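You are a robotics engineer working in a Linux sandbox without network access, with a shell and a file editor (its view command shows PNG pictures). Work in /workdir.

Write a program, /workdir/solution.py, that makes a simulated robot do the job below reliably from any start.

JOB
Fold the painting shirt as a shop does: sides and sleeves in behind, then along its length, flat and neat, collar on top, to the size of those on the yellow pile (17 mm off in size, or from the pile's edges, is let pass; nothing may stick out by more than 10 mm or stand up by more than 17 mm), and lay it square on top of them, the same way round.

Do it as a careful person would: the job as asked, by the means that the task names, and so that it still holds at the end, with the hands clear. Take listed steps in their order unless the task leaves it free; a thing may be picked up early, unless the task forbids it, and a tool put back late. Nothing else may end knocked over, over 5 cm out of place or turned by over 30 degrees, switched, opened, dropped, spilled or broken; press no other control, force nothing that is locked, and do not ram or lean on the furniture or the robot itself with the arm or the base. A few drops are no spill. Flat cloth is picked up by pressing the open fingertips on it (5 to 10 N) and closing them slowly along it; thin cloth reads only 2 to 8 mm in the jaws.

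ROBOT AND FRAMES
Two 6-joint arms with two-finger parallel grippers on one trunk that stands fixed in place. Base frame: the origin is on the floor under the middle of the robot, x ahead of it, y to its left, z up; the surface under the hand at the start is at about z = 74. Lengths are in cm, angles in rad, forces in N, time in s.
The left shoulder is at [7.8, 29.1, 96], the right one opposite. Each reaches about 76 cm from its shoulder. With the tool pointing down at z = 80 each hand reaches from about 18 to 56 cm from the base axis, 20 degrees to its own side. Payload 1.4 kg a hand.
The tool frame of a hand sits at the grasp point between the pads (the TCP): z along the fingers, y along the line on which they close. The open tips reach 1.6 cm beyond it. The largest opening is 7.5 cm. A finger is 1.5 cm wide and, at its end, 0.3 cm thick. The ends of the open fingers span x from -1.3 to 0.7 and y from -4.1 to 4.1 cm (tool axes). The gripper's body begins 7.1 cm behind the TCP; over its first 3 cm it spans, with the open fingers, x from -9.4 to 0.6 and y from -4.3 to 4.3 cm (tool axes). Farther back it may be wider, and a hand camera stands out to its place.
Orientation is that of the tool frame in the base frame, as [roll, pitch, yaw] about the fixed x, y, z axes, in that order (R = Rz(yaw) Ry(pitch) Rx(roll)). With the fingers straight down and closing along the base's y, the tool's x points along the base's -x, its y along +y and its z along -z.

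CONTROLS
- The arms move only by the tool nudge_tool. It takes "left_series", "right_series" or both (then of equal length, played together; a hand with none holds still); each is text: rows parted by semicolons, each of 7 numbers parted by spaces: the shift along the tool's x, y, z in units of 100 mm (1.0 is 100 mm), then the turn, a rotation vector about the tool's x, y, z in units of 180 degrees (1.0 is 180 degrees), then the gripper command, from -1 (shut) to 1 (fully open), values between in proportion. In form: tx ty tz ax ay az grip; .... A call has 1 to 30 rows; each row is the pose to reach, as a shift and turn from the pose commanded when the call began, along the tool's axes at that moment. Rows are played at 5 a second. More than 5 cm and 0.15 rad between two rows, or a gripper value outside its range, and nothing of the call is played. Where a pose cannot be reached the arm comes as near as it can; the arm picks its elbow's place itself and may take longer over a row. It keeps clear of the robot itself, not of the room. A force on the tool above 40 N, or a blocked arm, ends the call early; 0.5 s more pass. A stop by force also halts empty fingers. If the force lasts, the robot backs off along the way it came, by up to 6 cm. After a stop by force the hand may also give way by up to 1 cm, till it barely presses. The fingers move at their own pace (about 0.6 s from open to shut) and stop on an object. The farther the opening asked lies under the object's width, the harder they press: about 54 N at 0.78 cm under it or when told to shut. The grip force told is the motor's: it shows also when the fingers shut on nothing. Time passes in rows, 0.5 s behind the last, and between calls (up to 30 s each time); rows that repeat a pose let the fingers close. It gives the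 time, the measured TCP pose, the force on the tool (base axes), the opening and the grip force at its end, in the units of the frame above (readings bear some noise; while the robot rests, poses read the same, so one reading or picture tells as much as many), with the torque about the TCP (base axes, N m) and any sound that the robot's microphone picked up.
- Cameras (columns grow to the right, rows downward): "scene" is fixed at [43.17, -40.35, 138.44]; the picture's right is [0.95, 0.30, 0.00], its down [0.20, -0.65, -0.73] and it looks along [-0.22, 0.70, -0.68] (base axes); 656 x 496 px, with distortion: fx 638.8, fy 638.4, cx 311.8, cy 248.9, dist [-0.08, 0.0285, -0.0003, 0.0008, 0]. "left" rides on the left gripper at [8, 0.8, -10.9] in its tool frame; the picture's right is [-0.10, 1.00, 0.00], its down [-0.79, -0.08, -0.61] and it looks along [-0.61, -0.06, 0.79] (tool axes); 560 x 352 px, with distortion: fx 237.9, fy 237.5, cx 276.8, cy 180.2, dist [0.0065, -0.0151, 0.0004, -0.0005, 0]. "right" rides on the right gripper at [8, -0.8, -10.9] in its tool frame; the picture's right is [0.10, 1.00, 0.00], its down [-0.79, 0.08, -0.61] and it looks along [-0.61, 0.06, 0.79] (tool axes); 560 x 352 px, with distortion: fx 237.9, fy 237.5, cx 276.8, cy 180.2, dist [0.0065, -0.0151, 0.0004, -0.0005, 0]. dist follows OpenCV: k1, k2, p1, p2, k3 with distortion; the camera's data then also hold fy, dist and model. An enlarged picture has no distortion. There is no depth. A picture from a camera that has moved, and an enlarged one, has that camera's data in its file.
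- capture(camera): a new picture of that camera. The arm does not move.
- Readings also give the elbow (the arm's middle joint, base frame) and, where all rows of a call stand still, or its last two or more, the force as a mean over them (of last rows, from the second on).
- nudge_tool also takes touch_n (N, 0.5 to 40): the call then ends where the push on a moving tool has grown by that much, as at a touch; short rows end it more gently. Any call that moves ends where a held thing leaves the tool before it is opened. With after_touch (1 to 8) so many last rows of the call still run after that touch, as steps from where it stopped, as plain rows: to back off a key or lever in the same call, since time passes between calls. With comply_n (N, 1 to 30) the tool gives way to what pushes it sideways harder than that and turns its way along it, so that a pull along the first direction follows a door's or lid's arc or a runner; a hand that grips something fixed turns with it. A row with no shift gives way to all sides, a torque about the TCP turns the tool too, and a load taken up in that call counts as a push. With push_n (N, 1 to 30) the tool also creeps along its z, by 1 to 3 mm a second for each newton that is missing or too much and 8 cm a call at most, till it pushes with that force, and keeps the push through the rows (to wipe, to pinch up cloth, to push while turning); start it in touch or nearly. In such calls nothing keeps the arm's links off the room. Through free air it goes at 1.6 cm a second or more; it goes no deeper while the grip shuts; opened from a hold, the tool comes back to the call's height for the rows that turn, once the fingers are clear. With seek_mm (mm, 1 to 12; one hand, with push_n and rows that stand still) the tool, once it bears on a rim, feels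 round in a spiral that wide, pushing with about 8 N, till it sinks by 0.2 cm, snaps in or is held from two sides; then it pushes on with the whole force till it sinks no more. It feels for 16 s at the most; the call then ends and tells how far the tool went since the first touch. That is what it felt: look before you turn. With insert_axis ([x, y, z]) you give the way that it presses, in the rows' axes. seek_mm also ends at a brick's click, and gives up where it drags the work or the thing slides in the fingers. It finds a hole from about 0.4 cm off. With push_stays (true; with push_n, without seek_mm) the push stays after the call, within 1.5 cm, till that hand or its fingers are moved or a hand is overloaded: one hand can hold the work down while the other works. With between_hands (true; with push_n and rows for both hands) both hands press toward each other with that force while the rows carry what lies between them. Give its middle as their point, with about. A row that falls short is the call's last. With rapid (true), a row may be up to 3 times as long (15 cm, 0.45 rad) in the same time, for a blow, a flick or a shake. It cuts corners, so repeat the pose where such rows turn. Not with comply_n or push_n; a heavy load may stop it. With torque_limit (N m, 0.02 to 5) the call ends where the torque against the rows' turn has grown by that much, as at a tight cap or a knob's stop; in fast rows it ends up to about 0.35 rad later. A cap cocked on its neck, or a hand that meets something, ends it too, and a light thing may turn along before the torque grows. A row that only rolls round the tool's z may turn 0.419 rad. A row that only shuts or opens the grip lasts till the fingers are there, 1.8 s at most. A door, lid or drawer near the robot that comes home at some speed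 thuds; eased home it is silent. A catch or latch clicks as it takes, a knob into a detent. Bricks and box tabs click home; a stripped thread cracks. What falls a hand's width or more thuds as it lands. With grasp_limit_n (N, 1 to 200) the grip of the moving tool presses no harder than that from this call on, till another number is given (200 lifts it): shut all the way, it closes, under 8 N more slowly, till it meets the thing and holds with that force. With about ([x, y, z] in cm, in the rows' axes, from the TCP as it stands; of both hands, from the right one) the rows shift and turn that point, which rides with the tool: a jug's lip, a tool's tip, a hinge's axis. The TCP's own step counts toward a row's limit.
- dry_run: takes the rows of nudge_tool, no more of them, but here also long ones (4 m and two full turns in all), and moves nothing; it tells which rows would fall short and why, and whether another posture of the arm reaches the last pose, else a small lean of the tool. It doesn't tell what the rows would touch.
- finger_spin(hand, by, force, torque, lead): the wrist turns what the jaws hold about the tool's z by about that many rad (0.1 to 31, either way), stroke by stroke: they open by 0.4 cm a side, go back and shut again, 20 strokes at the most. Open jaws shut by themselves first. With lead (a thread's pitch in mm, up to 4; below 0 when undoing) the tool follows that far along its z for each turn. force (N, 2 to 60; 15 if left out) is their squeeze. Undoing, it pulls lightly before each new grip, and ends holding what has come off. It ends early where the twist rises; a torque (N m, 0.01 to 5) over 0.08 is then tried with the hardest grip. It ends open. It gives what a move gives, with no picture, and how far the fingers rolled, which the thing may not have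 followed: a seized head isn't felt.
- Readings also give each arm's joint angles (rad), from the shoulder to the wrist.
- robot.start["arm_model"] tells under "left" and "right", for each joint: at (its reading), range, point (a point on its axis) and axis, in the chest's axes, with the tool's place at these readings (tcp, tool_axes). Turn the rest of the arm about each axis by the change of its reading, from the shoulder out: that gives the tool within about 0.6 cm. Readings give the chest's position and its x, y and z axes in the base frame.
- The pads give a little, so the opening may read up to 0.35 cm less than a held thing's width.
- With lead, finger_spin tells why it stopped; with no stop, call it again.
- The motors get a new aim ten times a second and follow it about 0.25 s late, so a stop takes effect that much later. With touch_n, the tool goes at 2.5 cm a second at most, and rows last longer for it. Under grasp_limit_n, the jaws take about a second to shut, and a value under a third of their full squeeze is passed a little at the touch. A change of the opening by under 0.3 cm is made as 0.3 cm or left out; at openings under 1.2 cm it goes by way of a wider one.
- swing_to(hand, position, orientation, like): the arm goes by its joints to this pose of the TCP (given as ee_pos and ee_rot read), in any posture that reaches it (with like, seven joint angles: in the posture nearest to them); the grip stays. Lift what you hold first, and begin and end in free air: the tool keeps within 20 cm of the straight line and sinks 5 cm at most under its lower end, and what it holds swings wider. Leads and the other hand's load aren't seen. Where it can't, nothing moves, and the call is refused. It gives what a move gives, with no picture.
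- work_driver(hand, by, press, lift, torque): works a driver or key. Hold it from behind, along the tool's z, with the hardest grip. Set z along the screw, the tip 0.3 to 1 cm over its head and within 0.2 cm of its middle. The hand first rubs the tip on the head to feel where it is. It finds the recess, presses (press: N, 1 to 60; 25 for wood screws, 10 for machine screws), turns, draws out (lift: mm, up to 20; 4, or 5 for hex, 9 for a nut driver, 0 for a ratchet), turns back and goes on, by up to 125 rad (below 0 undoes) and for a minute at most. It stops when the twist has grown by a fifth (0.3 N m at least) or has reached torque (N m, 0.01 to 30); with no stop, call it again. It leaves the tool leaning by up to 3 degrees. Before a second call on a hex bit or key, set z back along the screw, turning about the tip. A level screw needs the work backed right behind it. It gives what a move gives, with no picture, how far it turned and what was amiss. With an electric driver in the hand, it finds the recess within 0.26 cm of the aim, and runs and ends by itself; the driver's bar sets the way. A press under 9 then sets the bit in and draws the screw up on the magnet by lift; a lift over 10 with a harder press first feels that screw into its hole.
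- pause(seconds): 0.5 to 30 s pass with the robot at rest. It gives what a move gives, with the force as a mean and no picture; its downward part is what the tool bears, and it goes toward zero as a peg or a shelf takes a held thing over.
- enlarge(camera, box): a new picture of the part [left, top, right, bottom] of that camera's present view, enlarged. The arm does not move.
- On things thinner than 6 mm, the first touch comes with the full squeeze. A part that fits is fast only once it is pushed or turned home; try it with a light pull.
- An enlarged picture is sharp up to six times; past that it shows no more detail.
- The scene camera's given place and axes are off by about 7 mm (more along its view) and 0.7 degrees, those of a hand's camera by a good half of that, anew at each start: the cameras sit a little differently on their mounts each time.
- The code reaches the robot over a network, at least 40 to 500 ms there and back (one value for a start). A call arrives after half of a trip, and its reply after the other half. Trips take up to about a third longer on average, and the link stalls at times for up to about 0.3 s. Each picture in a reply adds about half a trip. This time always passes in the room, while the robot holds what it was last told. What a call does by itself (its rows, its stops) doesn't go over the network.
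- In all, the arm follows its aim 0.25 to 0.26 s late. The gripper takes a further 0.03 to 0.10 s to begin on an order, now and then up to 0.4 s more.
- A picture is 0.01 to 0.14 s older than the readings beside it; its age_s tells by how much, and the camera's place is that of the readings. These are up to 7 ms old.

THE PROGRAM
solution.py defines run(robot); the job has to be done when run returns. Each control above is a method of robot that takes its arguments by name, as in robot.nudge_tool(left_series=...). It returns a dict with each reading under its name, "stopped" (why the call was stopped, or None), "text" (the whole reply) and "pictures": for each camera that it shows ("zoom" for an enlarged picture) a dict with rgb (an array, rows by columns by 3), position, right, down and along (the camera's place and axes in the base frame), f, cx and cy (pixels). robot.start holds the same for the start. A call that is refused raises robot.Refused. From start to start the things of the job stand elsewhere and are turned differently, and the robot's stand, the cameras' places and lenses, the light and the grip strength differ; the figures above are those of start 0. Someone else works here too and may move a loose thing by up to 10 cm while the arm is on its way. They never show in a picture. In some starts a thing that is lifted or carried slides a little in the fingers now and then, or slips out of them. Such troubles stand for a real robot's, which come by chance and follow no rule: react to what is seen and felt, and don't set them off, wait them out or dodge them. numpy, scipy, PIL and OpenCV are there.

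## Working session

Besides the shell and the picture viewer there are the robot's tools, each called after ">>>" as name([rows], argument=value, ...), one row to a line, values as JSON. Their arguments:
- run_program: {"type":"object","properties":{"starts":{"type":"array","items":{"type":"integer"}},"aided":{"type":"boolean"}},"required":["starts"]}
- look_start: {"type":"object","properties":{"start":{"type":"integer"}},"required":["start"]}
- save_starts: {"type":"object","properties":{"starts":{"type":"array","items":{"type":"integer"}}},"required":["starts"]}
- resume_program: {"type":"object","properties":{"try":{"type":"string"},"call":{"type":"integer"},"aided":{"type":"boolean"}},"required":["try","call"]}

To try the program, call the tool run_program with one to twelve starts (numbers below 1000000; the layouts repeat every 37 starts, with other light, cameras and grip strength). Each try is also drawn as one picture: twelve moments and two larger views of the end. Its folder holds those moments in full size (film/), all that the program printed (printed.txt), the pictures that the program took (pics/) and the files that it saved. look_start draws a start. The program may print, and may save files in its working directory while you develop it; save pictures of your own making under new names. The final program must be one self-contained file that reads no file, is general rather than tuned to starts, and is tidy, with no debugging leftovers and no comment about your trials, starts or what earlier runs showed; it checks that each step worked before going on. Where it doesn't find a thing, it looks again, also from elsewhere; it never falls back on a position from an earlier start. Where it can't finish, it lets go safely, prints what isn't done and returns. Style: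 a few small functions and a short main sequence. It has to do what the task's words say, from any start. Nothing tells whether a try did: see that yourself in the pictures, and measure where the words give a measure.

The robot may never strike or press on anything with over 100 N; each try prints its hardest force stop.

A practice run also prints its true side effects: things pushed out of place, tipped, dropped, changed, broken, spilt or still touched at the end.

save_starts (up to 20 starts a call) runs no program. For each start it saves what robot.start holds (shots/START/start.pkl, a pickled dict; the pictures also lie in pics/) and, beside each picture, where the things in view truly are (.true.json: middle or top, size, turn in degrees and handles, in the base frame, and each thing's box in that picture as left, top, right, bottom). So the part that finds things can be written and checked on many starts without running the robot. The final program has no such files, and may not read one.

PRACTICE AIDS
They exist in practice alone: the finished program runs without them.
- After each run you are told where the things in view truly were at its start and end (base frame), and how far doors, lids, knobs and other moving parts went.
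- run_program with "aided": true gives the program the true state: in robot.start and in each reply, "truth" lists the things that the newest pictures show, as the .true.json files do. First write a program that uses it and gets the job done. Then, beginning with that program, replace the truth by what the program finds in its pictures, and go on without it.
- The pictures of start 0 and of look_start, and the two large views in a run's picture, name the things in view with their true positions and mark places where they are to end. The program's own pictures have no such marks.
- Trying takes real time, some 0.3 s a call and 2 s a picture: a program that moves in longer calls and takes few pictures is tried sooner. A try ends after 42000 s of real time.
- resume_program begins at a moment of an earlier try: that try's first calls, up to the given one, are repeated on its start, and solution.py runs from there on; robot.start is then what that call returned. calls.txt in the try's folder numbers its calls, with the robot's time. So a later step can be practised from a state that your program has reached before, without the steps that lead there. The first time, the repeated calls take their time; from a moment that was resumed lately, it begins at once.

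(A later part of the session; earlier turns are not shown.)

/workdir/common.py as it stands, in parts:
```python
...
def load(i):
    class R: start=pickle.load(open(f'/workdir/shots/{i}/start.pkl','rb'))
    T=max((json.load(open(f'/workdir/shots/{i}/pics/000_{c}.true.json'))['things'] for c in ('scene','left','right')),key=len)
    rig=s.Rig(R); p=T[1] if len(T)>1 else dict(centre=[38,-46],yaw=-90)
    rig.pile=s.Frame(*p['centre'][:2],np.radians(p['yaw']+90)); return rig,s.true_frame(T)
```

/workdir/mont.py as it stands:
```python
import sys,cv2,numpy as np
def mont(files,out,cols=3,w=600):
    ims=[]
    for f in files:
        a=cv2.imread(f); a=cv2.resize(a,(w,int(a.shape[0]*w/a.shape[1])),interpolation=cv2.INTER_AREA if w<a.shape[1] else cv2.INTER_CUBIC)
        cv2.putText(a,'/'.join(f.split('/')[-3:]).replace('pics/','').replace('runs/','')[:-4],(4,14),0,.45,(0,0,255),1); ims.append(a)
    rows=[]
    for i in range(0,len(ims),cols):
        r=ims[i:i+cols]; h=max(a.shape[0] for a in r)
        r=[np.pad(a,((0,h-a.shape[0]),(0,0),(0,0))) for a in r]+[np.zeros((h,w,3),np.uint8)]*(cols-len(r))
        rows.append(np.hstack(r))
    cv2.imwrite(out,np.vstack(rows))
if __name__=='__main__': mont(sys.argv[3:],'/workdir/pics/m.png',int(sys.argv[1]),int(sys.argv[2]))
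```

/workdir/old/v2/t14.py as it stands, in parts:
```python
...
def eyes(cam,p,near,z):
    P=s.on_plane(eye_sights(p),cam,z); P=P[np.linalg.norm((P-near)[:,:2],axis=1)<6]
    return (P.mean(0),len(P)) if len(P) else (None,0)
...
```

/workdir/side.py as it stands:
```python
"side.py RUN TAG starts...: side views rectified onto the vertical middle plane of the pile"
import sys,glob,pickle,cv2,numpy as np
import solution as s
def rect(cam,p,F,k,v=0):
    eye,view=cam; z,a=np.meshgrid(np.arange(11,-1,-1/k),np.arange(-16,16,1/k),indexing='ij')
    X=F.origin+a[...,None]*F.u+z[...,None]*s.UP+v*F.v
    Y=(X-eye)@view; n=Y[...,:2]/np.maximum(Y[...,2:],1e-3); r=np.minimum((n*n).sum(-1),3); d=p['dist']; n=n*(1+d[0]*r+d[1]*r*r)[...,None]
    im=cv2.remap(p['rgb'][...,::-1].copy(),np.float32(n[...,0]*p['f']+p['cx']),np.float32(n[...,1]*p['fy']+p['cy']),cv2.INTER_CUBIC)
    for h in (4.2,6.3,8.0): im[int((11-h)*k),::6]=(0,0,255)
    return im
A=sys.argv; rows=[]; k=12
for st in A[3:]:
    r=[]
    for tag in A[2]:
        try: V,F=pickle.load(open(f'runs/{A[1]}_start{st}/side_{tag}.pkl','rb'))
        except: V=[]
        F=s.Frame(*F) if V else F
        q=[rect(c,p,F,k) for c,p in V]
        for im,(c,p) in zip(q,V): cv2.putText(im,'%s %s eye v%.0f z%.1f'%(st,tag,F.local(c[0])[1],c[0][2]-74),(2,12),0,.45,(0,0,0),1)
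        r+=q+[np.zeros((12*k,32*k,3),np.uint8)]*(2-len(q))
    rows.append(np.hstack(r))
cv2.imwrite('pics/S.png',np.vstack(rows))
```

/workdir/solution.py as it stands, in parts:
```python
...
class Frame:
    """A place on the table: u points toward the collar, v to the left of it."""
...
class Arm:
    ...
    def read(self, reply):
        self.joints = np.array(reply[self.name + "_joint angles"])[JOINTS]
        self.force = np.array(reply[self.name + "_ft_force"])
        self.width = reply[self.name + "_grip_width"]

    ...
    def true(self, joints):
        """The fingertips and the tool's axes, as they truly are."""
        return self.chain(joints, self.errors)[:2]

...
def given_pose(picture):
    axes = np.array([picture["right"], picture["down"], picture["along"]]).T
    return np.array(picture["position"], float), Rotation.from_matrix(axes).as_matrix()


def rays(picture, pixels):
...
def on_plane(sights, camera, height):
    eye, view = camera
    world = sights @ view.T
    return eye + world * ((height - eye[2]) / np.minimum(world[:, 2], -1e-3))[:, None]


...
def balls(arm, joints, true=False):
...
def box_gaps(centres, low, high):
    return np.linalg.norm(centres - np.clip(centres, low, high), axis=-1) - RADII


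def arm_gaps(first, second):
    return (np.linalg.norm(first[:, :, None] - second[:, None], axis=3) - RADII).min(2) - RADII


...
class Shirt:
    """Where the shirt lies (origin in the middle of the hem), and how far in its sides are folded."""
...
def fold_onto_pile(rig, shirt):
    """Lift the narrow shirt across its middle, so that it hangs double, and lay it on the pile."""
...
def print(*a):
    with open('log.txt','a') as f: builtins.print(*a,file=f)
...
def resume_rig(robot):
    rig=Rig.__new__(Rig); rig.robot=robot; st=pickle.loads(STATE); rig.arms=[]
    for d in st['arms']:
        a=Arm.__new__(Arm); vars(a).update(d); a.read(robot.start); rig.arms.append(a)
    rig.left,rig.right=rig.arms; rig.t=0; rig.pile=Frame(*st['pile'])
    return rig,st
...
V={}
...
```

>>> run_program(starts=[4,20,22,23,31,32,34,6,8,9,14,3], aided=true)

```text
start 4: the program ran to its end; ended at 160 s after 111 calls; force stops 0; side effects: none; picture: runs/023_start4/film.png
truly, at the start (base frame, cm): painting shirt middle [51.6, 15.1, 74.2], its own corners (two of the hem, then the upper outer ends) [[28.1, 31.3, 74.2], [28.8, -2.0, 74.2], [63.6, -9.9, 74.3], [62.6, 40.6, 74.3]], the middle of its top edge [71.9, 15.5, 74.2], 100% lying open; folded painting shirt middle [38.6, -28.6, 77.1], turned -60.0 degrees; folded painting shirt middle [39.1, -28.1, 75.0], turned -62.0 degrees
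truly, at the end (base frame, cm): painting shirt middle [49.0, 21.0, 74.9], its own corners (two of the hem, then the upper outer ends) [[26.6, 17.9, 74.2], [27.9, 16.0, 74.2], [61.3, 23.8, 74.5], [59.4, 16.9, 74.1]], the middle of its top edge [68.2, 22.9, 74.2], 47% lying open; folded painting shirt middle [38.6, -28.6, 77.1], turned -60.0 degrees; folded painting shirt middle [39.1, -28.1, 75.0], turned -62.0 degrees

start 20: the program ran to its end; ended at 300 s after 216 calls; force stops 0; side effects: none; picture: runs/023_start20/film.png
truly, at the start (base frame, cm): painting shirt middle [42.2, 13.9, 74.2], its own corners (two of the hem, then the upper outer ends) [[20.3, 32.2, 74.2], [17.9, -1.0, 74.2], [51.8, -12.1, 74.3], [55.5, 38.2, 74.3]], the middle of its top edge [62.4, 12.4, 74.2], 100% lying open; folded painting shirt middle [36.1, -37.0, 77.1], turned -87.0 degrees; folded painting shirt middle [37.2, -36.4, 75.0], turned -90.0 degrees
truly, at the end (base frame, cm): painting shirt middle [35.5, -37.1, 79.3], its own corners (two of the hem, then the upper outer ends) [[43.9, -32.3, 78.5], [44.6, -39.5, 78.9], [40.5, -34.1, 78.9], [42.4, -41.1, 79.6]], the middle of its top edge [47.1, -37.7, 78.3], 29% lying open; folded painting shirt middle [36.3, -36.7, 77.1], turned -90.0 degrees; folded painting shirt middle [37.4, -36.5, 75.0], turned -90.0 degrees

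start 22: the program ran to its end; ended at 342 s after 204 calls; force stops 0; side effects: none; picture: runs/023_start22/film.png
truly, at the start (base frame, cm): painting shirt middle [45.9, 0.9, 74.2], its own corners (two of the hem, then the upper outer ends) [[20.2, 13.3, 74.2], [26.0, -19.5, 74.2], [61.5, -22.0, 74.3], [52.9, 27.7, 74.3]], the middle of its top edge [65.9, 4.4, 74.2], 100% lying open; folded painting shirt middle [32.9, -40.6, 77.1], turned -112.0 degrees; folded painting shirt middle [33.8, -40.2, 75.0], turned -115.0 degrees
truly, at the end (base frame, cm): painting shirt middle [33.3, -40.3, 79.3], its own corners (two of the hem, then the upper outer ends) [[43.7, -39.1, 78.6], [39.3, -48.5, 78.3], [40.1, -38.3, 79.6], [36.9, -44.9, 78.7]], the middle of its top edge [43.3, -47.0, 78.3], 28% lying open; folded painting shirt middle [34.2, -40.3, 77.1], turned -114.0 degrees; folded painting shirt middle [35.0, -40.1, 75.0], turned -114.0 degrees

start 23: the program ran to its end; ended at 277 s after 166 calls; force stops 0; side effects: sh pile was pushed out of place; sh tee is still touched; picture: runs/023_start23/film.png
truly, at the start (base frame, cm): painting shirt middle [43.9, 2.6, 74.2], its own corners (two of the hem, then the upper outer ends) [[18.6, 15.8, 74.2], [23.3, -17.1, 74.2], [58.8, -20.8, 74.3], [51.7, 29.2, 74.3]], the middle of its top edge [64.0, 5.5, 74.2], 100% lying open; folded painting shirt middle [31.0, -32.4, 77.1], turned -90.0 degrees; folded painting shirt middle [32.0, -32.1, 75.0], turned -92.0 degrees
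truly, at the end (base frame, cm): painting shirt middle [30.1, -26.8, 79.7], its own corners (two of the hem, then the upper outer ends) [[38.9, -23.6, 79.3], [39.1, -29.9, 78.5], [34.5, -22.3, 80.3], [35.2, -28.3, 79.4]], the middle of its top edge [41.5, -26.1, 78.3], 26% lying open; folded painting shirt middle [30.9, -26.4, 77.1], turned -80.0 degrees; folded painting shirt middle [32.0, -25.4, 75.0], turned -82.0 degrees

start 31: the program ran to its end; ended at 271 s after 201 calls; force stops 0; side effects: none; picture: runs/023_start31/film.png
truly, at the start (base frame, cm): painting shirt middle [46.0, 4.4, 74.2], its own corners (two of the hem, then the upper outer ends) [[21.5, 19.0, 74.2], [24.4, -14.2, 74.2], [59.6, -19.8, 74.3], [55.3, 30.5, 74.3]], the middle of its top edge [66.2, 6.1, 74.2], 100% lying open; folded painting shirt middle [37.5, -32.8, 77.1], turned -84.0 degrees; folded painting shirt middle [38.7, -32.0, 75.0], turned -87.0 degrees
truly, at the end (base frame, cm): painting shirt middle [35.8, -33.0, 79.4], its own corners (two of the hem, then the upper outer ends) [[44.8, -27.8, 78.6], [44.0, -36.5, 78.4], [39.4, -27.5, 79.7], [40.2, -33.9, 79.0]], the middle of its top edge [47.6, -33.2, 78.3], 27% lying open; folded painting shirt middle [37.7, -32.5, 77.1], turned -88.0 degrees; folded painting shirt middle [39.0, -32.0, 75.0], turned -88.0 degrees

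start 32: the program ran to its end; ended at 275 s after 208 calls; force stops 0; side effects: none; picture: runs/023_start32/film.png
truly, at the start (base frame, cm): painting shirt middle [45.7, 1.2, 74.2], its own corners (two of the hem, then the upper outer ends) [[19.7, 13.0, 74.2], [26.3, -19.7, 74.2], [61.9, -21.2, 74.3], [51.9, 28.2, 74.2]], the middle of its top edge [65.6, 5.2, 74.2], 100% lying open; folded painting shirt middle [33.0, -45.5, 77.1], turned -117.0 degrees; folded painting shirt middle [33.8, -45.1, 75.0], turned -119.0 degrees
truly, at the end (base frame, cm): painting shirt middle [33.6, -46.4, 79.5], its own corners (two of the hem, then the upper outer ends) [[42.9, -49.2, 78.6], [38.8, -53.9, 78.5], [40.6, -44.6, 80.1], [34.5, -51.8, 79.1]], the middle of its top edge [43.9, -51.9, 78.3], 26% lying open; folded painting shirt middle [34.5, -45.7, 77.1], turned -119.0 degrees; folded painting shirt middle [35.3, -45.5, 75.0], turned -119.0 degrees

start 34: the program ran to its end; ended at 241 s after 163 calls; force stops 0; side effects: none; picture: runs/023_start34/film.png
truly, at the start (base frame, cm): painting shirt middle [43.5, 11.2, 74.2], its own corners (two of the hem, then the upper outer ends) [[17.1, 22.0, 74.2], [24.8, -10.4, 74.2], [60.5, -10.8, 74.3], [48.8, 38.4, 74.3]], the middle of its top edge [63.2, 15.8, 74.2], 100% lying open; folded painting shirt middle [34.5, -37.1, 77.1], turned -106.0 degrees; folded painting shirt middle [35.5, -37.1, 75.0], turned -108.0 degrees
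truly, at the end (base frame, cm): painting shirt middle [33.7, -36.4, 79.3], its own corners (two of the hem, then the upper outer ends) [[44.5, -33.8, 78.6], [41.8, -43.2, 79.3], [39.8, -33.3, 79.5], [36.9, -43.1, 79.2]], the middle of its top edge [44.6, -40.0, 78.3], 28% lying open; folded painting shirt middle [35.7, -36.8, 77.1], turned -106.0 degrees; folded painting shirt middle [36.5, -37.1, 75.0], turned -107.0 degrees

start 6: the program ran to its end; ended at 239 s after 172 calls; force stops 0; side effects: none; picture: runs/023_start6/film.png
truly, at the start (base frame, cm): painting shirt middle [46.9, 5.5, 74.2], its own corners (two of the hem, then the upper outer ends) [[24.2, 22.7, 74.2], [23.3, -10.5, 74.2], [57.7, -20.0, 74.3], [59.0, 30.4, 74.3]], the middle of its top edge [67.2, 5.0, 74.2], 100% lying open; folded painting shirt middle [44.1, -38.4, 77.1], turned -95.0 degrees; folded painting shirt middle [45.1, -38.5, 75.0], turned -97.0 degrees
truly, at the end (base frame, cm): painting shirt middle [43.9, -38.3, 79.3], its own corners (two of the hem, then the upper outer ends) [[54.1, -29.1, 78.1], [53.1, -42.1, 78.6], [51.1, -34.8, 79.5], [49.4, -43.4, 79.2]], the middle of its top edge [54.7, -41.2, 78.3], 29% lying open; folded painting shirt middle [45.3, -38.0, 77.1], turned -98.0 degrees; folded painting shirt middle [46.3, -38.4, 75.0], turned -98.0 degrees

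start 8: the program ran to its end; ended at 301 s after 176 calls; force stops 0; side effects: none; picture: runs/023_start8/film.png
truly, at the start (base frame, cm): painting shirt middle [47.2, 1.3, 74.2], its own corners (two of the hem, then the upper outer ends) [[19.1, 6.1, 74.2], [33.6, -23.8, 74.2], [68.5, -16.4, 74.3], [46.5, 29.0, 74.3]], the middle of its top edge [65.4, 10.1, 74.2], 100% lying open; folded painting shirt middle [34.0, -45.3, 77.1], turned -120.0 degrees; folded painting shirt middle [34.8, -45.0, 75.0], turned -123.0 degrees
truly, at the end (base frame, cm): painting shirt middle [34.6, -45.3, 79.1], its own corners (two of the hem, then the upper outer ends) [[43.1, -46.3, 78.6], [37.6, -57.9, 77.4], [42.5, -48.5, 78.6], [40.5, -50.1, 78.7]], the middle of its top edge [44.4, -51.4, 78.3], 31% lying open; folded painting shirt middle [35.3, -45.2, 77.1], turned -122.0 degrees; folded painting shirt middle [36.2, -45.1, 75.0], turned -122.0 degrees

start 9: the program ran to its end; ended at 332 s after 200 calls; force stops 0; side effects: none; picture: runs/023_start9/film.png
truly, at the start (base frame, cm): painting shirt middle [44.8, 6.5, 74.2], its own corners (two of the hem, then the upper outer ends) [[23.1, 25.0, 74.2], [20.4, -8.2, 74.2], [54.2, -19.5, 74.3], [58.3, 30.8, 74.3]], the middle of its top edge [65.0, 4.9, 74.2], 100% lying open; folded painting shirt middle [33.3, -33.7, 77.1], turned -81.0 degrees; folded painting shirt middle [34.4, -32.6, 75.0], turned -84.0 degrees
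truly, at the end (base frame, cm): painting shirt middle [32.7, -33.6, 79.2], its own corners (two of the hem, then the upper outer ends) [[40.1, -25.6, 78.5], [41.2, -39.7, 78.5], [38.9, -29.6, 79.3], [38.2, -34.0, 78.9]], the middle of its top edge [44.8, -34.3, 78.3], 31% lying open; folded painting shirt middle [33.4, -33.0, 77.1], turned -84.0 degrees; folded painting shirt middle [34.6, -32.2, 75.0], turned -84.0 degrees

start 14: the program ran to its end; ended at 237 s after 176 calls; force stops 0; side effects: none; picture: runs/023_start14/film.png
truly, at the start (base frame, cm): painting shirt middle [47.1, 0.0, 74.2], its own corners (two of the hem, then the upper outer ends) [[21.2, 11.9, 74.2], [27.6, -20.8, 74.2], [63.2, -22.5, 74.3], [53.5, 27.0, 74.3]], the middle of its top edge [67.0, 3.9, 74.2], 100% lying open; folded painting shirt middle [45.3, -45.6, 77.1], turned -114.0 degrees; folded painting shirt middle [46.2, -45.2, 75.0], turned -117.0 degrees
truly, at the end (base frame, cm): painting shirt middle [42.8, -46.0, 79.5], its own corners (two of the hem, then the upper outer ends) [[51.8, -49.4, 79.0], [49.7, -50.7, 79.0], [48.2, -45.5, 79.5], [44.2, -49.5, 80.1]], the middle of its top edge [52.5, -52.3, 78.3], 26% lying open; folded painting shirt middle [45.8, -46.5, 77.1], turned -116.0 degrees; folded painting shirt middle [47.1, -45.6, 75.0], turned -117.0 degrees

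start 3: the program ran to its end; ended at 255 s after 174 calls; force stops 0; side effects: none; picture: runs/023_start3/film.png
truly, at the start (base frame, cm): painting shirt middle [43.5, -10.2, 74.2], its own corners (two of the hem, then the upper outer ends) [[19.5, 5.2, 74.2], [21.3, -28.1, 74.2], [56.4, -34.7, 74.3], [53.6, 15.7, 74.3]], the middle of its top edge [63.8, -9.0, 74.2], 100% lying open; folded painting shirt middle [36.2, -46.3, 77.1], turned -106.0 degrees; folded painting shirt middle [37.2, -46.2, 75.0], turned -108.0 degrees
truly, at the end (base frame, cm): painting shirt middle [34.3, -45.2, 79.5], its own corners (two of the hem, then the upper outer ends) [[43.9, -43.7, 78.6], [41.0, -50.5, 78.6], [40.4, -43.1, 79.7], [37.4, -50.9, 79.1]], the middle of its top edge [45.6, -48.1, 78.3], 27% lying open; folded painting shirt middle [37.2, -46.0, 77.1], turned -108.0 degrees; folded painting shirt middle [38.2, -46.1, 75.0], turned -109.0 degrees
```

```bash
cd /workdir && export OMP_NUM_THREADS=1 && cat > tops.sh <<'E'
for d in runs/$1_*; do echo -n "${d##*start} $(head -1 $d/log.txt | tr -d "{}' ") "; grep -E "corners" $d/log.txt | sed -E 's/ corners.*top//' | tr '\n' ' '; grep "^folds" $d/log.txt | tail -1 | sed -E 's/folds \[[^]]*\] [-0-9.]+ //; s/ eyes.*//' | tr '\n' ' '; grep "^shut" $d/log.txt | tail -1 | sed -E 's/\[[^]]*\]//g; s/shut [0-9.]+//' | tr '\n' ' '; grep FAIL $d/log.txt | cut -c1-150 | tr '\n' ' '; echo; done
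E
bash tops.sh 023; python fin.py 023 E 6 9
```

```text
14 w:7.4,half:3.3 A 76.5 B 76.5 C 82.2 E 81.9 D 81.9 [1, -1] [8.4 8.2 8.  8.2]  left 0.68  right 0.89  
20 pa:6,pb:6 A 76.2 A2 75.8 B 76.4 B2 76.1 C 82.1 E 81.3 D 81.3 [-1, 1] [9.1 9.1 7.4 8.2]  left 0.69  right 0.79  
22 pb:15 A 76.4 B 76.8 B2 76.3 C 82.5 E 81.4 D 81.4 [1, -1] [10.4  8.   7.8  6.9]  left 0.84  right 0.83  
23 pa:12,pb:12,pc:15 A 76.1 A2 75.7 B 76.5 B2 76.3 [1, -1] [9.  8.2 8.9 8.2]  left 0.76  right 0.70  FAIL a move ended early: stopped in row 3 (left hand): the arm was blocked (arm near the robot's body); the commanded pose is now the measured one 
3 taut:1.8,w:6 A 76.8 B 76.6 C 83.1 E 81.8 D 81.8 [1, -1] [8.  7.8 9.2 8.1]  left 0.61  right 0.63  
31 pb:6,w:7 A 76.2 B 76.6 B2 76.2 C 81.8 E 81.2 D 81.2 [1, -1] [13.6  7.2  4.7  9. ]  left 0.71  right 0.80  
32 pb:6,half:3 A 76.1 B 76.6 B2 76.5 C 82.2 E 81.8 D 81.8 [1, -1] [8.2 7.3 8.2 8.4]  left 0.64  right 0.62  
34 w:7,F:12 A 76.8 B 76.7 C 81.6 E 81.4 D 81.4 [1, -1] [9.  7.6 8.  7.3]  left 0.81  right 0.81  
4 pb:6 A 77.5 B 77.3 [1, -1] [8.6 9.1 6.7 8.3]  left 0.28  right 0.22  FAIL a move ended early: stopped in row 1 (left hand): the arm was blocked; the commanded pose is now the measured one 
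6 w:6,F:14 A 76.1 B 76.6 C 81.9 E 81.3 D 81.3 [1, -1] [9.4 7.5 6.8 7.8]  left 0.63  right 0.56  
8 w:6,half:6.3 A 76.2 B 76.6 C 81.7 E 81.2 D 81.3 [1, -1] [10.7  7.9  6.7  7.6]  left 0.53  right 0.67  
9 half:6.3,pb:6 A 76.1 B 76.9 B2 76.4 C 82.1 E 81.4 D 81.4 [1, -1] [11.5  8.2  7.   7.7]  left 0.71  right 0.68  
```

View /workdir/pics/C.png

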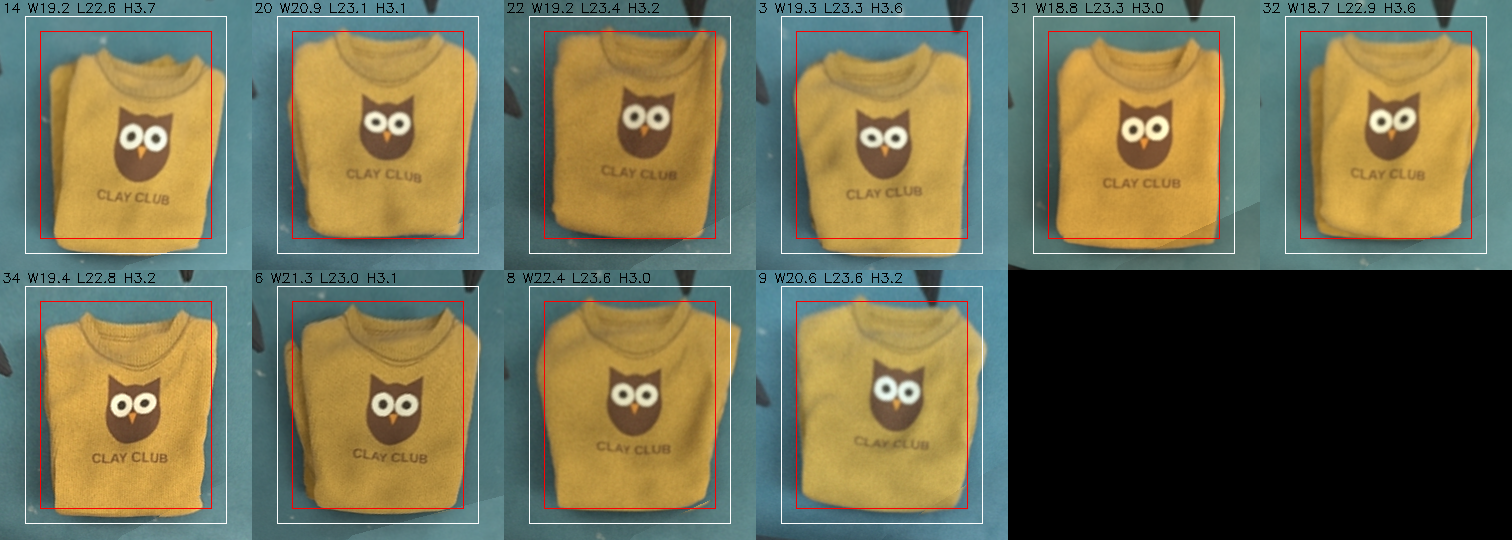

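```bash
cd /workdir && for d in runs/022_* runs/023_*; do echo -n "${d##*runs/} "; grep "^held" $d/log.txt | sed -n 3p | tr -d '[](),' | tr '\n' ' '; grep "^pile N" $d/log.txt | tail -1 | sed -E 's/miss [0-9.]+ err \([^)]*\)//; s/lower.*//' | tr '\n' ' '; grep "^C corners" $d/log.txt | sed -E 's/.*\[([^]]*)\]\] top.*/neck \1/' | tr '\n' ' '; echo; done; tail -3 runs/023_start23/calls.txt | cut -c1-200; tail -4 runs/023_start4/log.txt | cut -c1-330; for s in 14 8 6; do grep "^push" runs/023_start$s/log.txt | awk '{printf "%s ", $2} END {print ""}'; done
```

```text
022_start14 held 0.49 -0.3 -0.6 0.5 0.76 -0.6 0.5 0.4 pile N (45.6 -26.2 23)  (-0.9 -0.2 0)  neck 9.9, 0.3 
022_start20 held 0.49 0.6 -0.8 0.4 0.69 -0.1 -0.0 0.1 pile N (34.3 -26.0 15)  (-0.5 -0.1 2)  neck 11.0, 0.6 
022_start22 held 0.53 0.2 -0.3 0.6 0.55 0.1 0.0 0.2 pile N (34.7 -26.1 14)  (-0.6 0.3 1)  neck 11.4, -2.1 
022_start23 held 0.7 0.3 -0.3 0.3 0.76 0.2 0.1 0.2 pile N (31.2 -26.3 11)  (0.2 -0.0 2)  neck 10.9, -1.4 
022_start3 held 0.65 0.3 -0.5 0.7 0.82 -0.0 0.1 0.2 pile N (36.9 -25.8 21)  (0.3 -0.0 1)  neck 10.9, 0.3 
022_start31 held 0.44 0.4 -0.8 0.6 0.63 -0.1 -0.0 0.3 pile N (36.6 -26.0 17)  (0.0 -0.0 1)  neck 10.8, -1.9 
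022_start32 held 0.64 0.7 -0.9 0.4 0.62 0.1 -0.2 -0.0 pile N (35.0 -25.9 16)  (-1.4 -0.3 1)  neck 11.8, -0.6 
022_start34 held 0.62 0.3 -0.6 0.3 0.65 -0.3 0.0 0.5 pile N (36.6 -26.0 13)  (0.7 -0.3 1)  neck 10.3, -1.2 
022_start4 held 0.62 0.4 -0.2 -0.0 0.62 -0.5 0.1 0.5 pile N (37.7 -28.7 31)  (-0.8 0.4 1)  neck 11.2, -1.8 
022_start6 held 0.45 -0.4 -0.3 0.3 0.32 -0.5 0.3 0.3 pile N (41.7 -25.8 26)  (-1.2 -0.1 0)  neck 11.7, 0.3 
022_start8 held 0.56 0.1 -0.2 0.2 0.67 -0.3 0.1 0.2 pile N (37.2 -26.0 17)  (-0.6 0.1 1)  neck 10.6, 0.8 
022_start9 held 0.5 0.4 -0.6 0.1 0.5 -0.0 -0.0 0.3 pile N (31.3 -26.5 11)  (-1.2 0.3 3)  neck 11.9, -1.1 
023_start14 held 0.67 -0.0 -0.5 0.2 0.82 -0.7 0.2 0.4 pile N (45.8 -25.9 24)  (-0.8 -0.0 0)  neck 8.1, -2.1 
023_start20 held 0.69 0.5 -0.4 0.5 0.73 0.1 0.1 0.3 pile N (34.2 -26.1 14)  (-0.6 -0.1 1)  neck 10.5, -0.8 
023_start22 held 0.49 0.3 -0.4 0.3 0.55 0.1 0.1 0.2 pile N (34.3 -26.0 14)  (-0.9 0.4 2)  neck 11.0, -2.4 
023_start23 held 0.7 0.4 -0.5 -0.1 0.67 0.2 -0.0 0.3 pile N (31.1 -26.4 10)  (0.1 -0.1 0)  
023_start3 held 0.53 0.5 -1.2 1.2 0.61 -0.3 0.4 0.4 pile N (36.6 -25.9 21)  (0.2 0.1 1)  neck 8.5, 0.5 
023_start31 held 0.7 0.4 -0.9 0.8 0.77 -0.1 0.1 0.2 pile N (36.7 -26.3 17)  (0.1 -0.0 2)  neck 9.7, -1.0 
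023_start32 held 0.62 0.9 -0.6 0.3 0.56 -0.2 0.2 0.4 pile N (34.9 -26.0 16)  (-1.4 -0.1 1)  neck 11.1, -0.8 
023_start34 held 0.78 0.2 -0.3 0.5 0.76 -0.1 -0.0 0.1 pile N (36.5 -25.9 14)  (0.7 -0.2 1)  neck 9.2, -0.7 
023_start4 
023_start6 held 0.45 -0.0 -0.4 -0.0 0.56 -0.7 0.2 0.5 pile N (41.8 -25.7 27)  (-1.1 -0.0 2)  neck 9.4, -1.8 
023_start8 held 0.53 0.2 -0.3 -0.1 0.64 -0.2 -0.0 0.5 pile N (37.1 -25.9 16)  (-0.3 0.2 1)  neck 10.8, -0.5 
023_start9 held 0.68 0.4 -0.7 0.4 0.47 0.1 0.0 -0.0 pile N (31.3 -26.5 9)  (-1.3 0.3 2)  neck 11.0, -2.7 
164 270.6 s capture
165 275.0 s nudge_tool
166 276.6 s nudge_tool
pat 2.2 -0.8
STOP stopped in row 1 (left hand): the arm was blocked; the commanded pose is now the measured one ['left_ft_force: [1.8, 0.6, 0.9]', 'left_grip_width: 7.5', 'left_finger_force: 0.0', 'right_ft_force: [-0.2, -0.4, 0.5]', 'right_grip_width: 7.48', 'right_finger_force: 0.0']
FAIL a move ended early: stopped in row 1 (left hand): the arm was blocked; the commanded pose is now the measured one
real 644.2318420410156
4.2 0.7 1.2 1.0 1.1 0.9 0.8 1.0 5.8 4.2 0.9 1.1 1.0 1.0 1.0 1.0 1.0 5.6 
4.1 0.7 1.1 1.2 1.0 1.0 1.0 1.0 5.7 4.1 0.7 1.2 1.0 1.1 1.0 1.0 0.9 
4.3 0.6 1.0 1.2 1.0 0.8 5.8 4.2 0.7 1.1 1.0 1.0 1.0 5.7 
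```

```bash
cd /workdir && tail -34 runs/023_start4/log.txt | cut -c1-170; tail -5 runs/023_start4/calls.txt; echo; tail -7 runs/023_start23/log.txt | cut -c1-330; python mont.py 2 640 $(ls runs/023_start4/film/* | tail -3 | head -1) $(ls runs/023_start23/film/* | tail -3 | head -1); ls runs/023_start23/film/
```

```text
right [-0.1, 0.9, -0.5, 0.8, 0.1, -0.2, -0.3, -0.3, -0.4, -0.4, 0.1, -0.0, -1.3, 0.3, 0.8, -0.2, -0.0, -0.1, 0.5, -0.4, -0.5, 0.7, -0.5, 0.6]
miss [0.2, 0.2, 0.2, 0.4, 0.4, 0.4, 0.2, 0.2, 0.2, 0.3, 0.3, 0.1, 0.4, 0.1, 0.4, 0.3, 0.3, 0.2] 0.58
shirt err (-0.8 0.2 1)
pile P (37.5 -28.9 31) miss 0.15 err (-1.5 0.1 3) (-1.1 0.3 1) lower (0.7 0.2 -2)
pile P (37.7 -28.7 31) miss 0.10 err (-1.3 0.4 2) (-0.8 0.4 1) lower (0.7 0.2 -2)
P ends at 39.5
plan 2 4.7 4.7 0 2.3 gap 2.1
press left 8.00 [-0.3  0.1 -0.4] 7.5 right 8.00 [-0.1 -0.1  0.2] 17.5
shut 54.6 left 0.34 [-0.1  0.  -0.3] right 0.17 [0.3 0.2 0.1]
held [(0.34, [-0.1, -0.0, -0.0]), (0.17, [0.4, -0.1, 0.1])]
folds [23.6 20.9] 7.4 [1] [6.5 9.6] eyes [32.7 -0.4] [-2.6 -0.7  0.1  6.3]
A corners [[2.7, -0.7], [5.1, -17.7], [34.7, -25.1], [35.0, -4.8], [44.2, -0.7]] top 77.5
plan 2 1.5 2.5 9 1.3 gap 2.6
press left 8.00 [-0.3  0.1 -0.3] 10.2 right 8.00 [-0.3 -0.4 -0. ] 7.5
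STOP stopped in row 5 (left hand): the held thing left the tool; the commanded pose is now the measured one ['left_ft_force: [-2.4, -0.8, 2.8]', 'left_grip_width: 0.42', 
shut 91.9 left 0.28 [ 0.2  0.1 -0.2] right 0.22 [-0.3 -0.3 -0. ]
held [(0.28, [0.1, -0.1, 0.1]), (0.22, [-0.1, -0.1, -0.2])]
folds [25.2 16.3] 11.0 [1, -1] [8.6 9.1 6.7 8.3] eyes [32.6 -0. ] [-2.1 -0.5  0.2  5.4]
B corners [[1.7, 1.2], [2.4, -0.9], [36.9, 0.6], [33.6, -5.8], [43.4, -1.7]] top 77.3
plan 2 0.0 0.6 4 0.6 gap False
pat 4.0 0.4
pat 3.1 0.3
pat 3.5 0.2
pat 6.2 0.1
pat 9.4 0.2
plan 2 0.0 1.2 4 1.2 gap False
pat 5.5 0.4
pat 3.8 0.3
pat 4.6 0.1
pat 11.7 0.4
pat 2.2 -0.8
STOP stopped in row 1 (left hand): the arm was blocked; the commanded pose is now the measured one ['left_ft_force: [1.8, 0.6, 0.9]', 'left_grip_width: 7.5', 'left_finger
FAIL a move ended early: stopped in row 1 (left hand): the arm was blocked; the commanded pose is now the measured one
real 644.2318420410156
107 153.9 s nudge_tool
108 155.0 s nudge_tool
109 156.1 s nudge_tool
110 158.0 s swing_to
111 159.8 s nudge_tool

press left 9.00 [-0.4  0.1  0.2] 12.5 right 9.00 [-0.4 -0.3 -0. ] 11.8
STOP stopped in row 5 (left hand): the held thing left the tool; the commanded pose is now the measured one ['left_ft_force: [-1.3, 0.8, 2.9]', 'left_grip_width: 1.48', 'left_finger_force: 0.3', 'right_ft_force: [0.1, -0.7, 3.0]', 'right_grip_width: 1.48', 'right_finger_force: 1.2']
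shut 263.3 left 0.76 [-0.3 -0.   0.1] right 0.70 [-0.5 -0.2 -0.1]
held [(0.7, [0.4, -0.5, -0.1]), (0.67, [0.2, -0.0, 0.3])]
STOP stopped in row 3 (left hand): the arm was blocked (arm near the robot's body); the commanded pose is now the measured one ['left_ft_force: [-3.2, 10.1, 0.9]', 'left_grip_width: 3.0', 'left_finger_force: 0.1', 'right_ft_force: [1.6, -3.1, -4.0]', 'right_grip_width: 2.96', 'right_finger_force: 0.0']
FAIL a move ended early: stopped in row 3 (left hand): the arm was blocked (arm near the robot's body); the commanded pose is now the measured one
real 1288.9316005706787
00_0s.png
01_16s.png
02_34s.png
03_58s.png
04_77s.png
05_94s.png
06_112s.png
07_137s.png
08_164s.png
09_202s.png
10_242s.png
11_277s.png
```

View /workdir/pics/m.png

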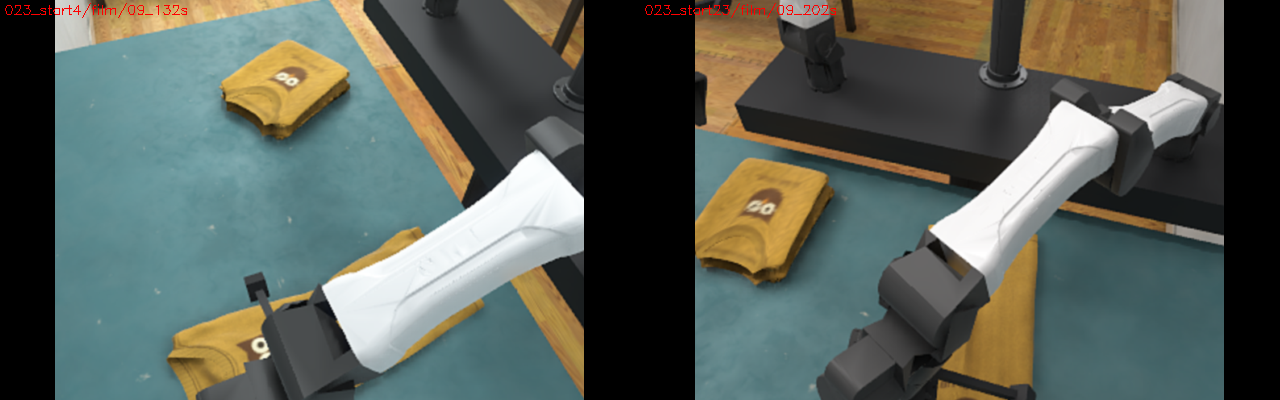

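```bash
cd /workdir && python mont.py 2 656 runs/023_start23/film/11_277s.png shots/23/pics/000_scene.png && python - <<'E'
import solution as s, pickle, numpy as np
st=pickle.load(open('shots/23/start.pkl','rb')); p=st['pictures']['scene']
print(p['rgb'].shape)
for px in [(379,90)]:
    print(s.on_plane(s.rays(p,[px]),s.given_pose(p),85.3))
E
```

```text
(496, 656, 3)
[[-7.10944278 -0.29324605 85.3       ]]
```

View /workdir/pics/m.png

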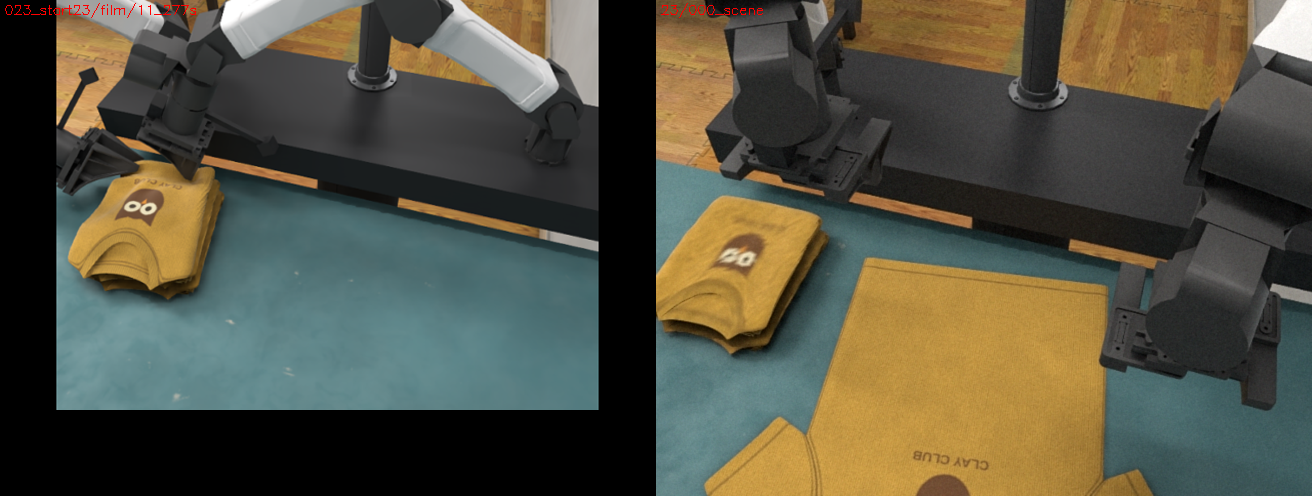

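```bash
cd /workdir && export OMP_NUM_THREADS=1 && cat > t5.py <<'E'
import solution as s, pickle, numpy as np, sys
np.set_printoptions(precision=1,suppress=True,linewidth=200)
for d in sys.argv[1:]:
    i=int(d.split('start')[1])
    class R: start=pickle.load(open(f'shots/{i}/start.pkl','rb'))
    s.STATE=open(f'runs/{d}/state_N.pkl','rb').read(); rig,st=s.resume_rig(R); s.V.update(s.BASE); s.print=lambda *a:None
    P=[]; pl=s.plan
    def plan(*a,**k): P.append(pl(*a,**k)); raise s.Failed
    s.plan=plan
    try: s.fold_onto_pile(rig,s.Shirt(s.Frame(*st['shirt'][0]),st['shirt'][1]))
    except s.Failed: pass
    s.plan=pl; print(d)
    for p in P[0][-5:-1]:
        a=rig.left; c=s.balls(a,p[a]); g=s.box_gaps(c,[-20,-49,0],[15,49,85.3])[0]; h=s.box_gaps(c,[6,-30,0],[6,-30,97])[0]; k=s.arm_gaps(c,s.balls(rig.right,p[rig.right]))[0]
        print(p[a].round(2).tolist(),'plat %.1f@%d col %.1f@%d arm %.1f@%d'%(g.min(),g.argmin(),h.min(),h.argmin(),k.min(),k.argmin()),a.true(p[a])[1][:,2].round(2).tolist(), p[rig.right].round(2).tolist())
print(rig.left.low,rig.left.high,rig.right.low,rig.right.high)
E
python t5.py 023_start23 023_start9 023_start20 023_start14
```

```text
023_start23
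[1.28, 1.03, 0.95, 0.75, 1.48, -0.08] plat 2.4@3 col 10.8@5 arm 7.2@17 [0.04, -0.43, -0.9] [-0.76, 0.81, 2.09, 1.08, 1.05, -0.04]
[1.35, 0.88, 1.21, 0.53, 1.66, -0.14] plat 2.4@3 col 8.0@5 arm 5.6@17 [0.21, -0.49, -0.85] [-0.76, 0.84, 2.04, 1.19, 1.06, -0.12]
[1.38, 0.8, 1.34, 0.4, 1.71, -0.16] plat 2.5@0 col 7.0@5 arm 5.9@17 [0.26, -0.54, -0.8] [-0.74, 0.78, 2.05, 1.24, 1.09, -0.13]
[1.39, 0.72, 1.41, 0.33, 1.78, -0.13] plat 3.5@0 col 7.3@5 arm 6.6@17 [0.33, -0.58, -0.75] [-0.79, 0.62, 2.13, 1.24, 1.08, 0.07]
023_start9
[1.26, 0.86, 1.32, 0.27, 1.34, -0.13] plat 3.0@0 col 10.2@5 arm 6.9@5 [-0.02, -0.58, -0.81] [-0.77, 0.74, 2.13, 1.01, 0.99, 0.01]
[1.34, 0.8, 1.37, 0.24, 1.55, -0.21] plat 2.3@0 col 7.0@5 arm 7.1@5 [0.14, -0.57, -0.81] [-0.77, 0.79, 2.06, 1.15, 0.99, -0.07]
[1.34, 0.75, 1.41, 0.22, 1.54, -0.17] plat 2.4@0 col 7.0@5 arm 6.2@5 [0.13, -0.6, -0.79] [-0.75, 0.69, 2.09, 1.18, 1.02, -0.09]
[1.36, 0.68, 1.45, 0.19, 1.59, -0.2] plat 4.1@0 col 7.0@5 arm 5.6@5 [0.19, -0.63, -0.76] [-0.82, 0.57, 2.16, 1.19, 0.98, 0.08]
023_start20
[1.21, 0.79, 1.55, 0.0, 1.42, -0.08] plat 2.9@3 col 13.7@5 arm 7.5@5 [0.12, -0.71, -0.69] [-0.74, 0.62, 2.2, 0.83, 0.96, 0.19]
[1.3, 0.85, 1.28, 0.37, 1.65, -0.11] plat 3.0@0 col 11.1@5 arm 6.9@5 [0.25, -0.55, -0.8] [-0.77, 0.71, 2.11, 1.0, 0.93, 0.06]
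[1.35, 0.79, 1.38, 0.26, 1.79, -0.15] plat 2.4@0 col 9.1@5 arm 6.6@17 [0.36, -0.57, -0.74] [-0.79, 0.58, 2.18, 0.99, 0.94, 0.1]
[1.33, 0.63, 1.72, -0.18, 1.74, -0.19] plat 2.3@0 col 10.1@5 arm 7.7@5 [0.37, -0.74, -0.56] [-0.73, 0.37, 2.21, 1.0, 1.02, 0.3]
023_start14
[1.19, 0.98, 1.38, -0.22, 1.86, -0.37] plat 9.1@15 col 18.5@17 arm 7.6@5 [0.54, -0.66, -0.52] [-0.48, 0.89, 1.58, 1.05, 0.94, 0.3]
[1.2, 0.95, 1.38, -0.19, 1.87, -0.36] plat 9.7@3 col 18.2@17 arm 7.6@5 [0.54, -0.66, -0.52] [-0.49, 0.84, 1.59, 1.09, 0.95, 0.29]
[1.21, 0.92, 1.37, -0.15, 1.88, -0.36] plat 9.4@3 col 18.0@17 arm 7.6@5 [0.54, -0.66, -0.52] [-0.5, 0.8, 1.6, 1.13, 0.95, 0.28]
[1.17, 0.87, 1.35, -0.06, 1.79, -0.29] plat 11.1@3 col 19.9@5 arm 7.6@5 [0.49, -0.69, -0.54] [-0.47, 0.78, 1.51, 1.25, 1.01, 0.35]
[-2.6 -1.5  0.  -1.5  0.  -2.1] [3.  2.1 3.1 1.5 3.1 2.1] [-2.6 -1.5  0.  -1.5  0.  -2.1] [3.  2.1 3.1 1.5 3.1 2.1]
```

```bash
cd /workdir && python - <<'E'
import pickle
V=pickle.load(open('runs/023_start31/views_E.pkl','rb'))
for t in V[0][1]['truth']: print(t)
E
python side.py 023 CE 31 34 14 6; python - <<'E'
import cv2,numpy as np
im=cv2.imread('/workdir/pics/S.png'); cv2.imwrite('/workdir/pics/S.png',np.hstack([im[:288,:384],im[:288,768:1152],im[288:,:384],im[288:,768:1152]]))
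E
```

```text
{'name': 'painting shirt', 'centre': [34.8, -27.2, 79.4], 'corners': [[23.2, -22.0, 79.5], [27.6, -37.8, 79.8], [48.0, -33.1, 78.5], [44.2, -17.1, 79.0]], 'top_z': 81.2, 'own_corners': [[42.5, -20.2, 78.6], [43.7, -28.8, 78.4], [37.2, -21.0, 79.7], [39.4, -27.2, 79.0]], 'lies_open': 0.28, 'neck': [46.4, -24.8, 78.3]}
{'name': 'folded painting shirt', 'centre': [36.6, -26.3, 77.1], 'size': [18.9, 22.9, 2.1], 'yaw': -75.0, 'tilt': 0, 'foot_top_z': [76.1, 78.2]}
{'name': 'folded painting shirt', 'centre': [37.6, -25.5, 75.0], 'size': [18.9, 22.9, 2.1], 'yaw': -75.0, 'tilt': 0, 'foot_top_z': [73.8, 76.2]}
```

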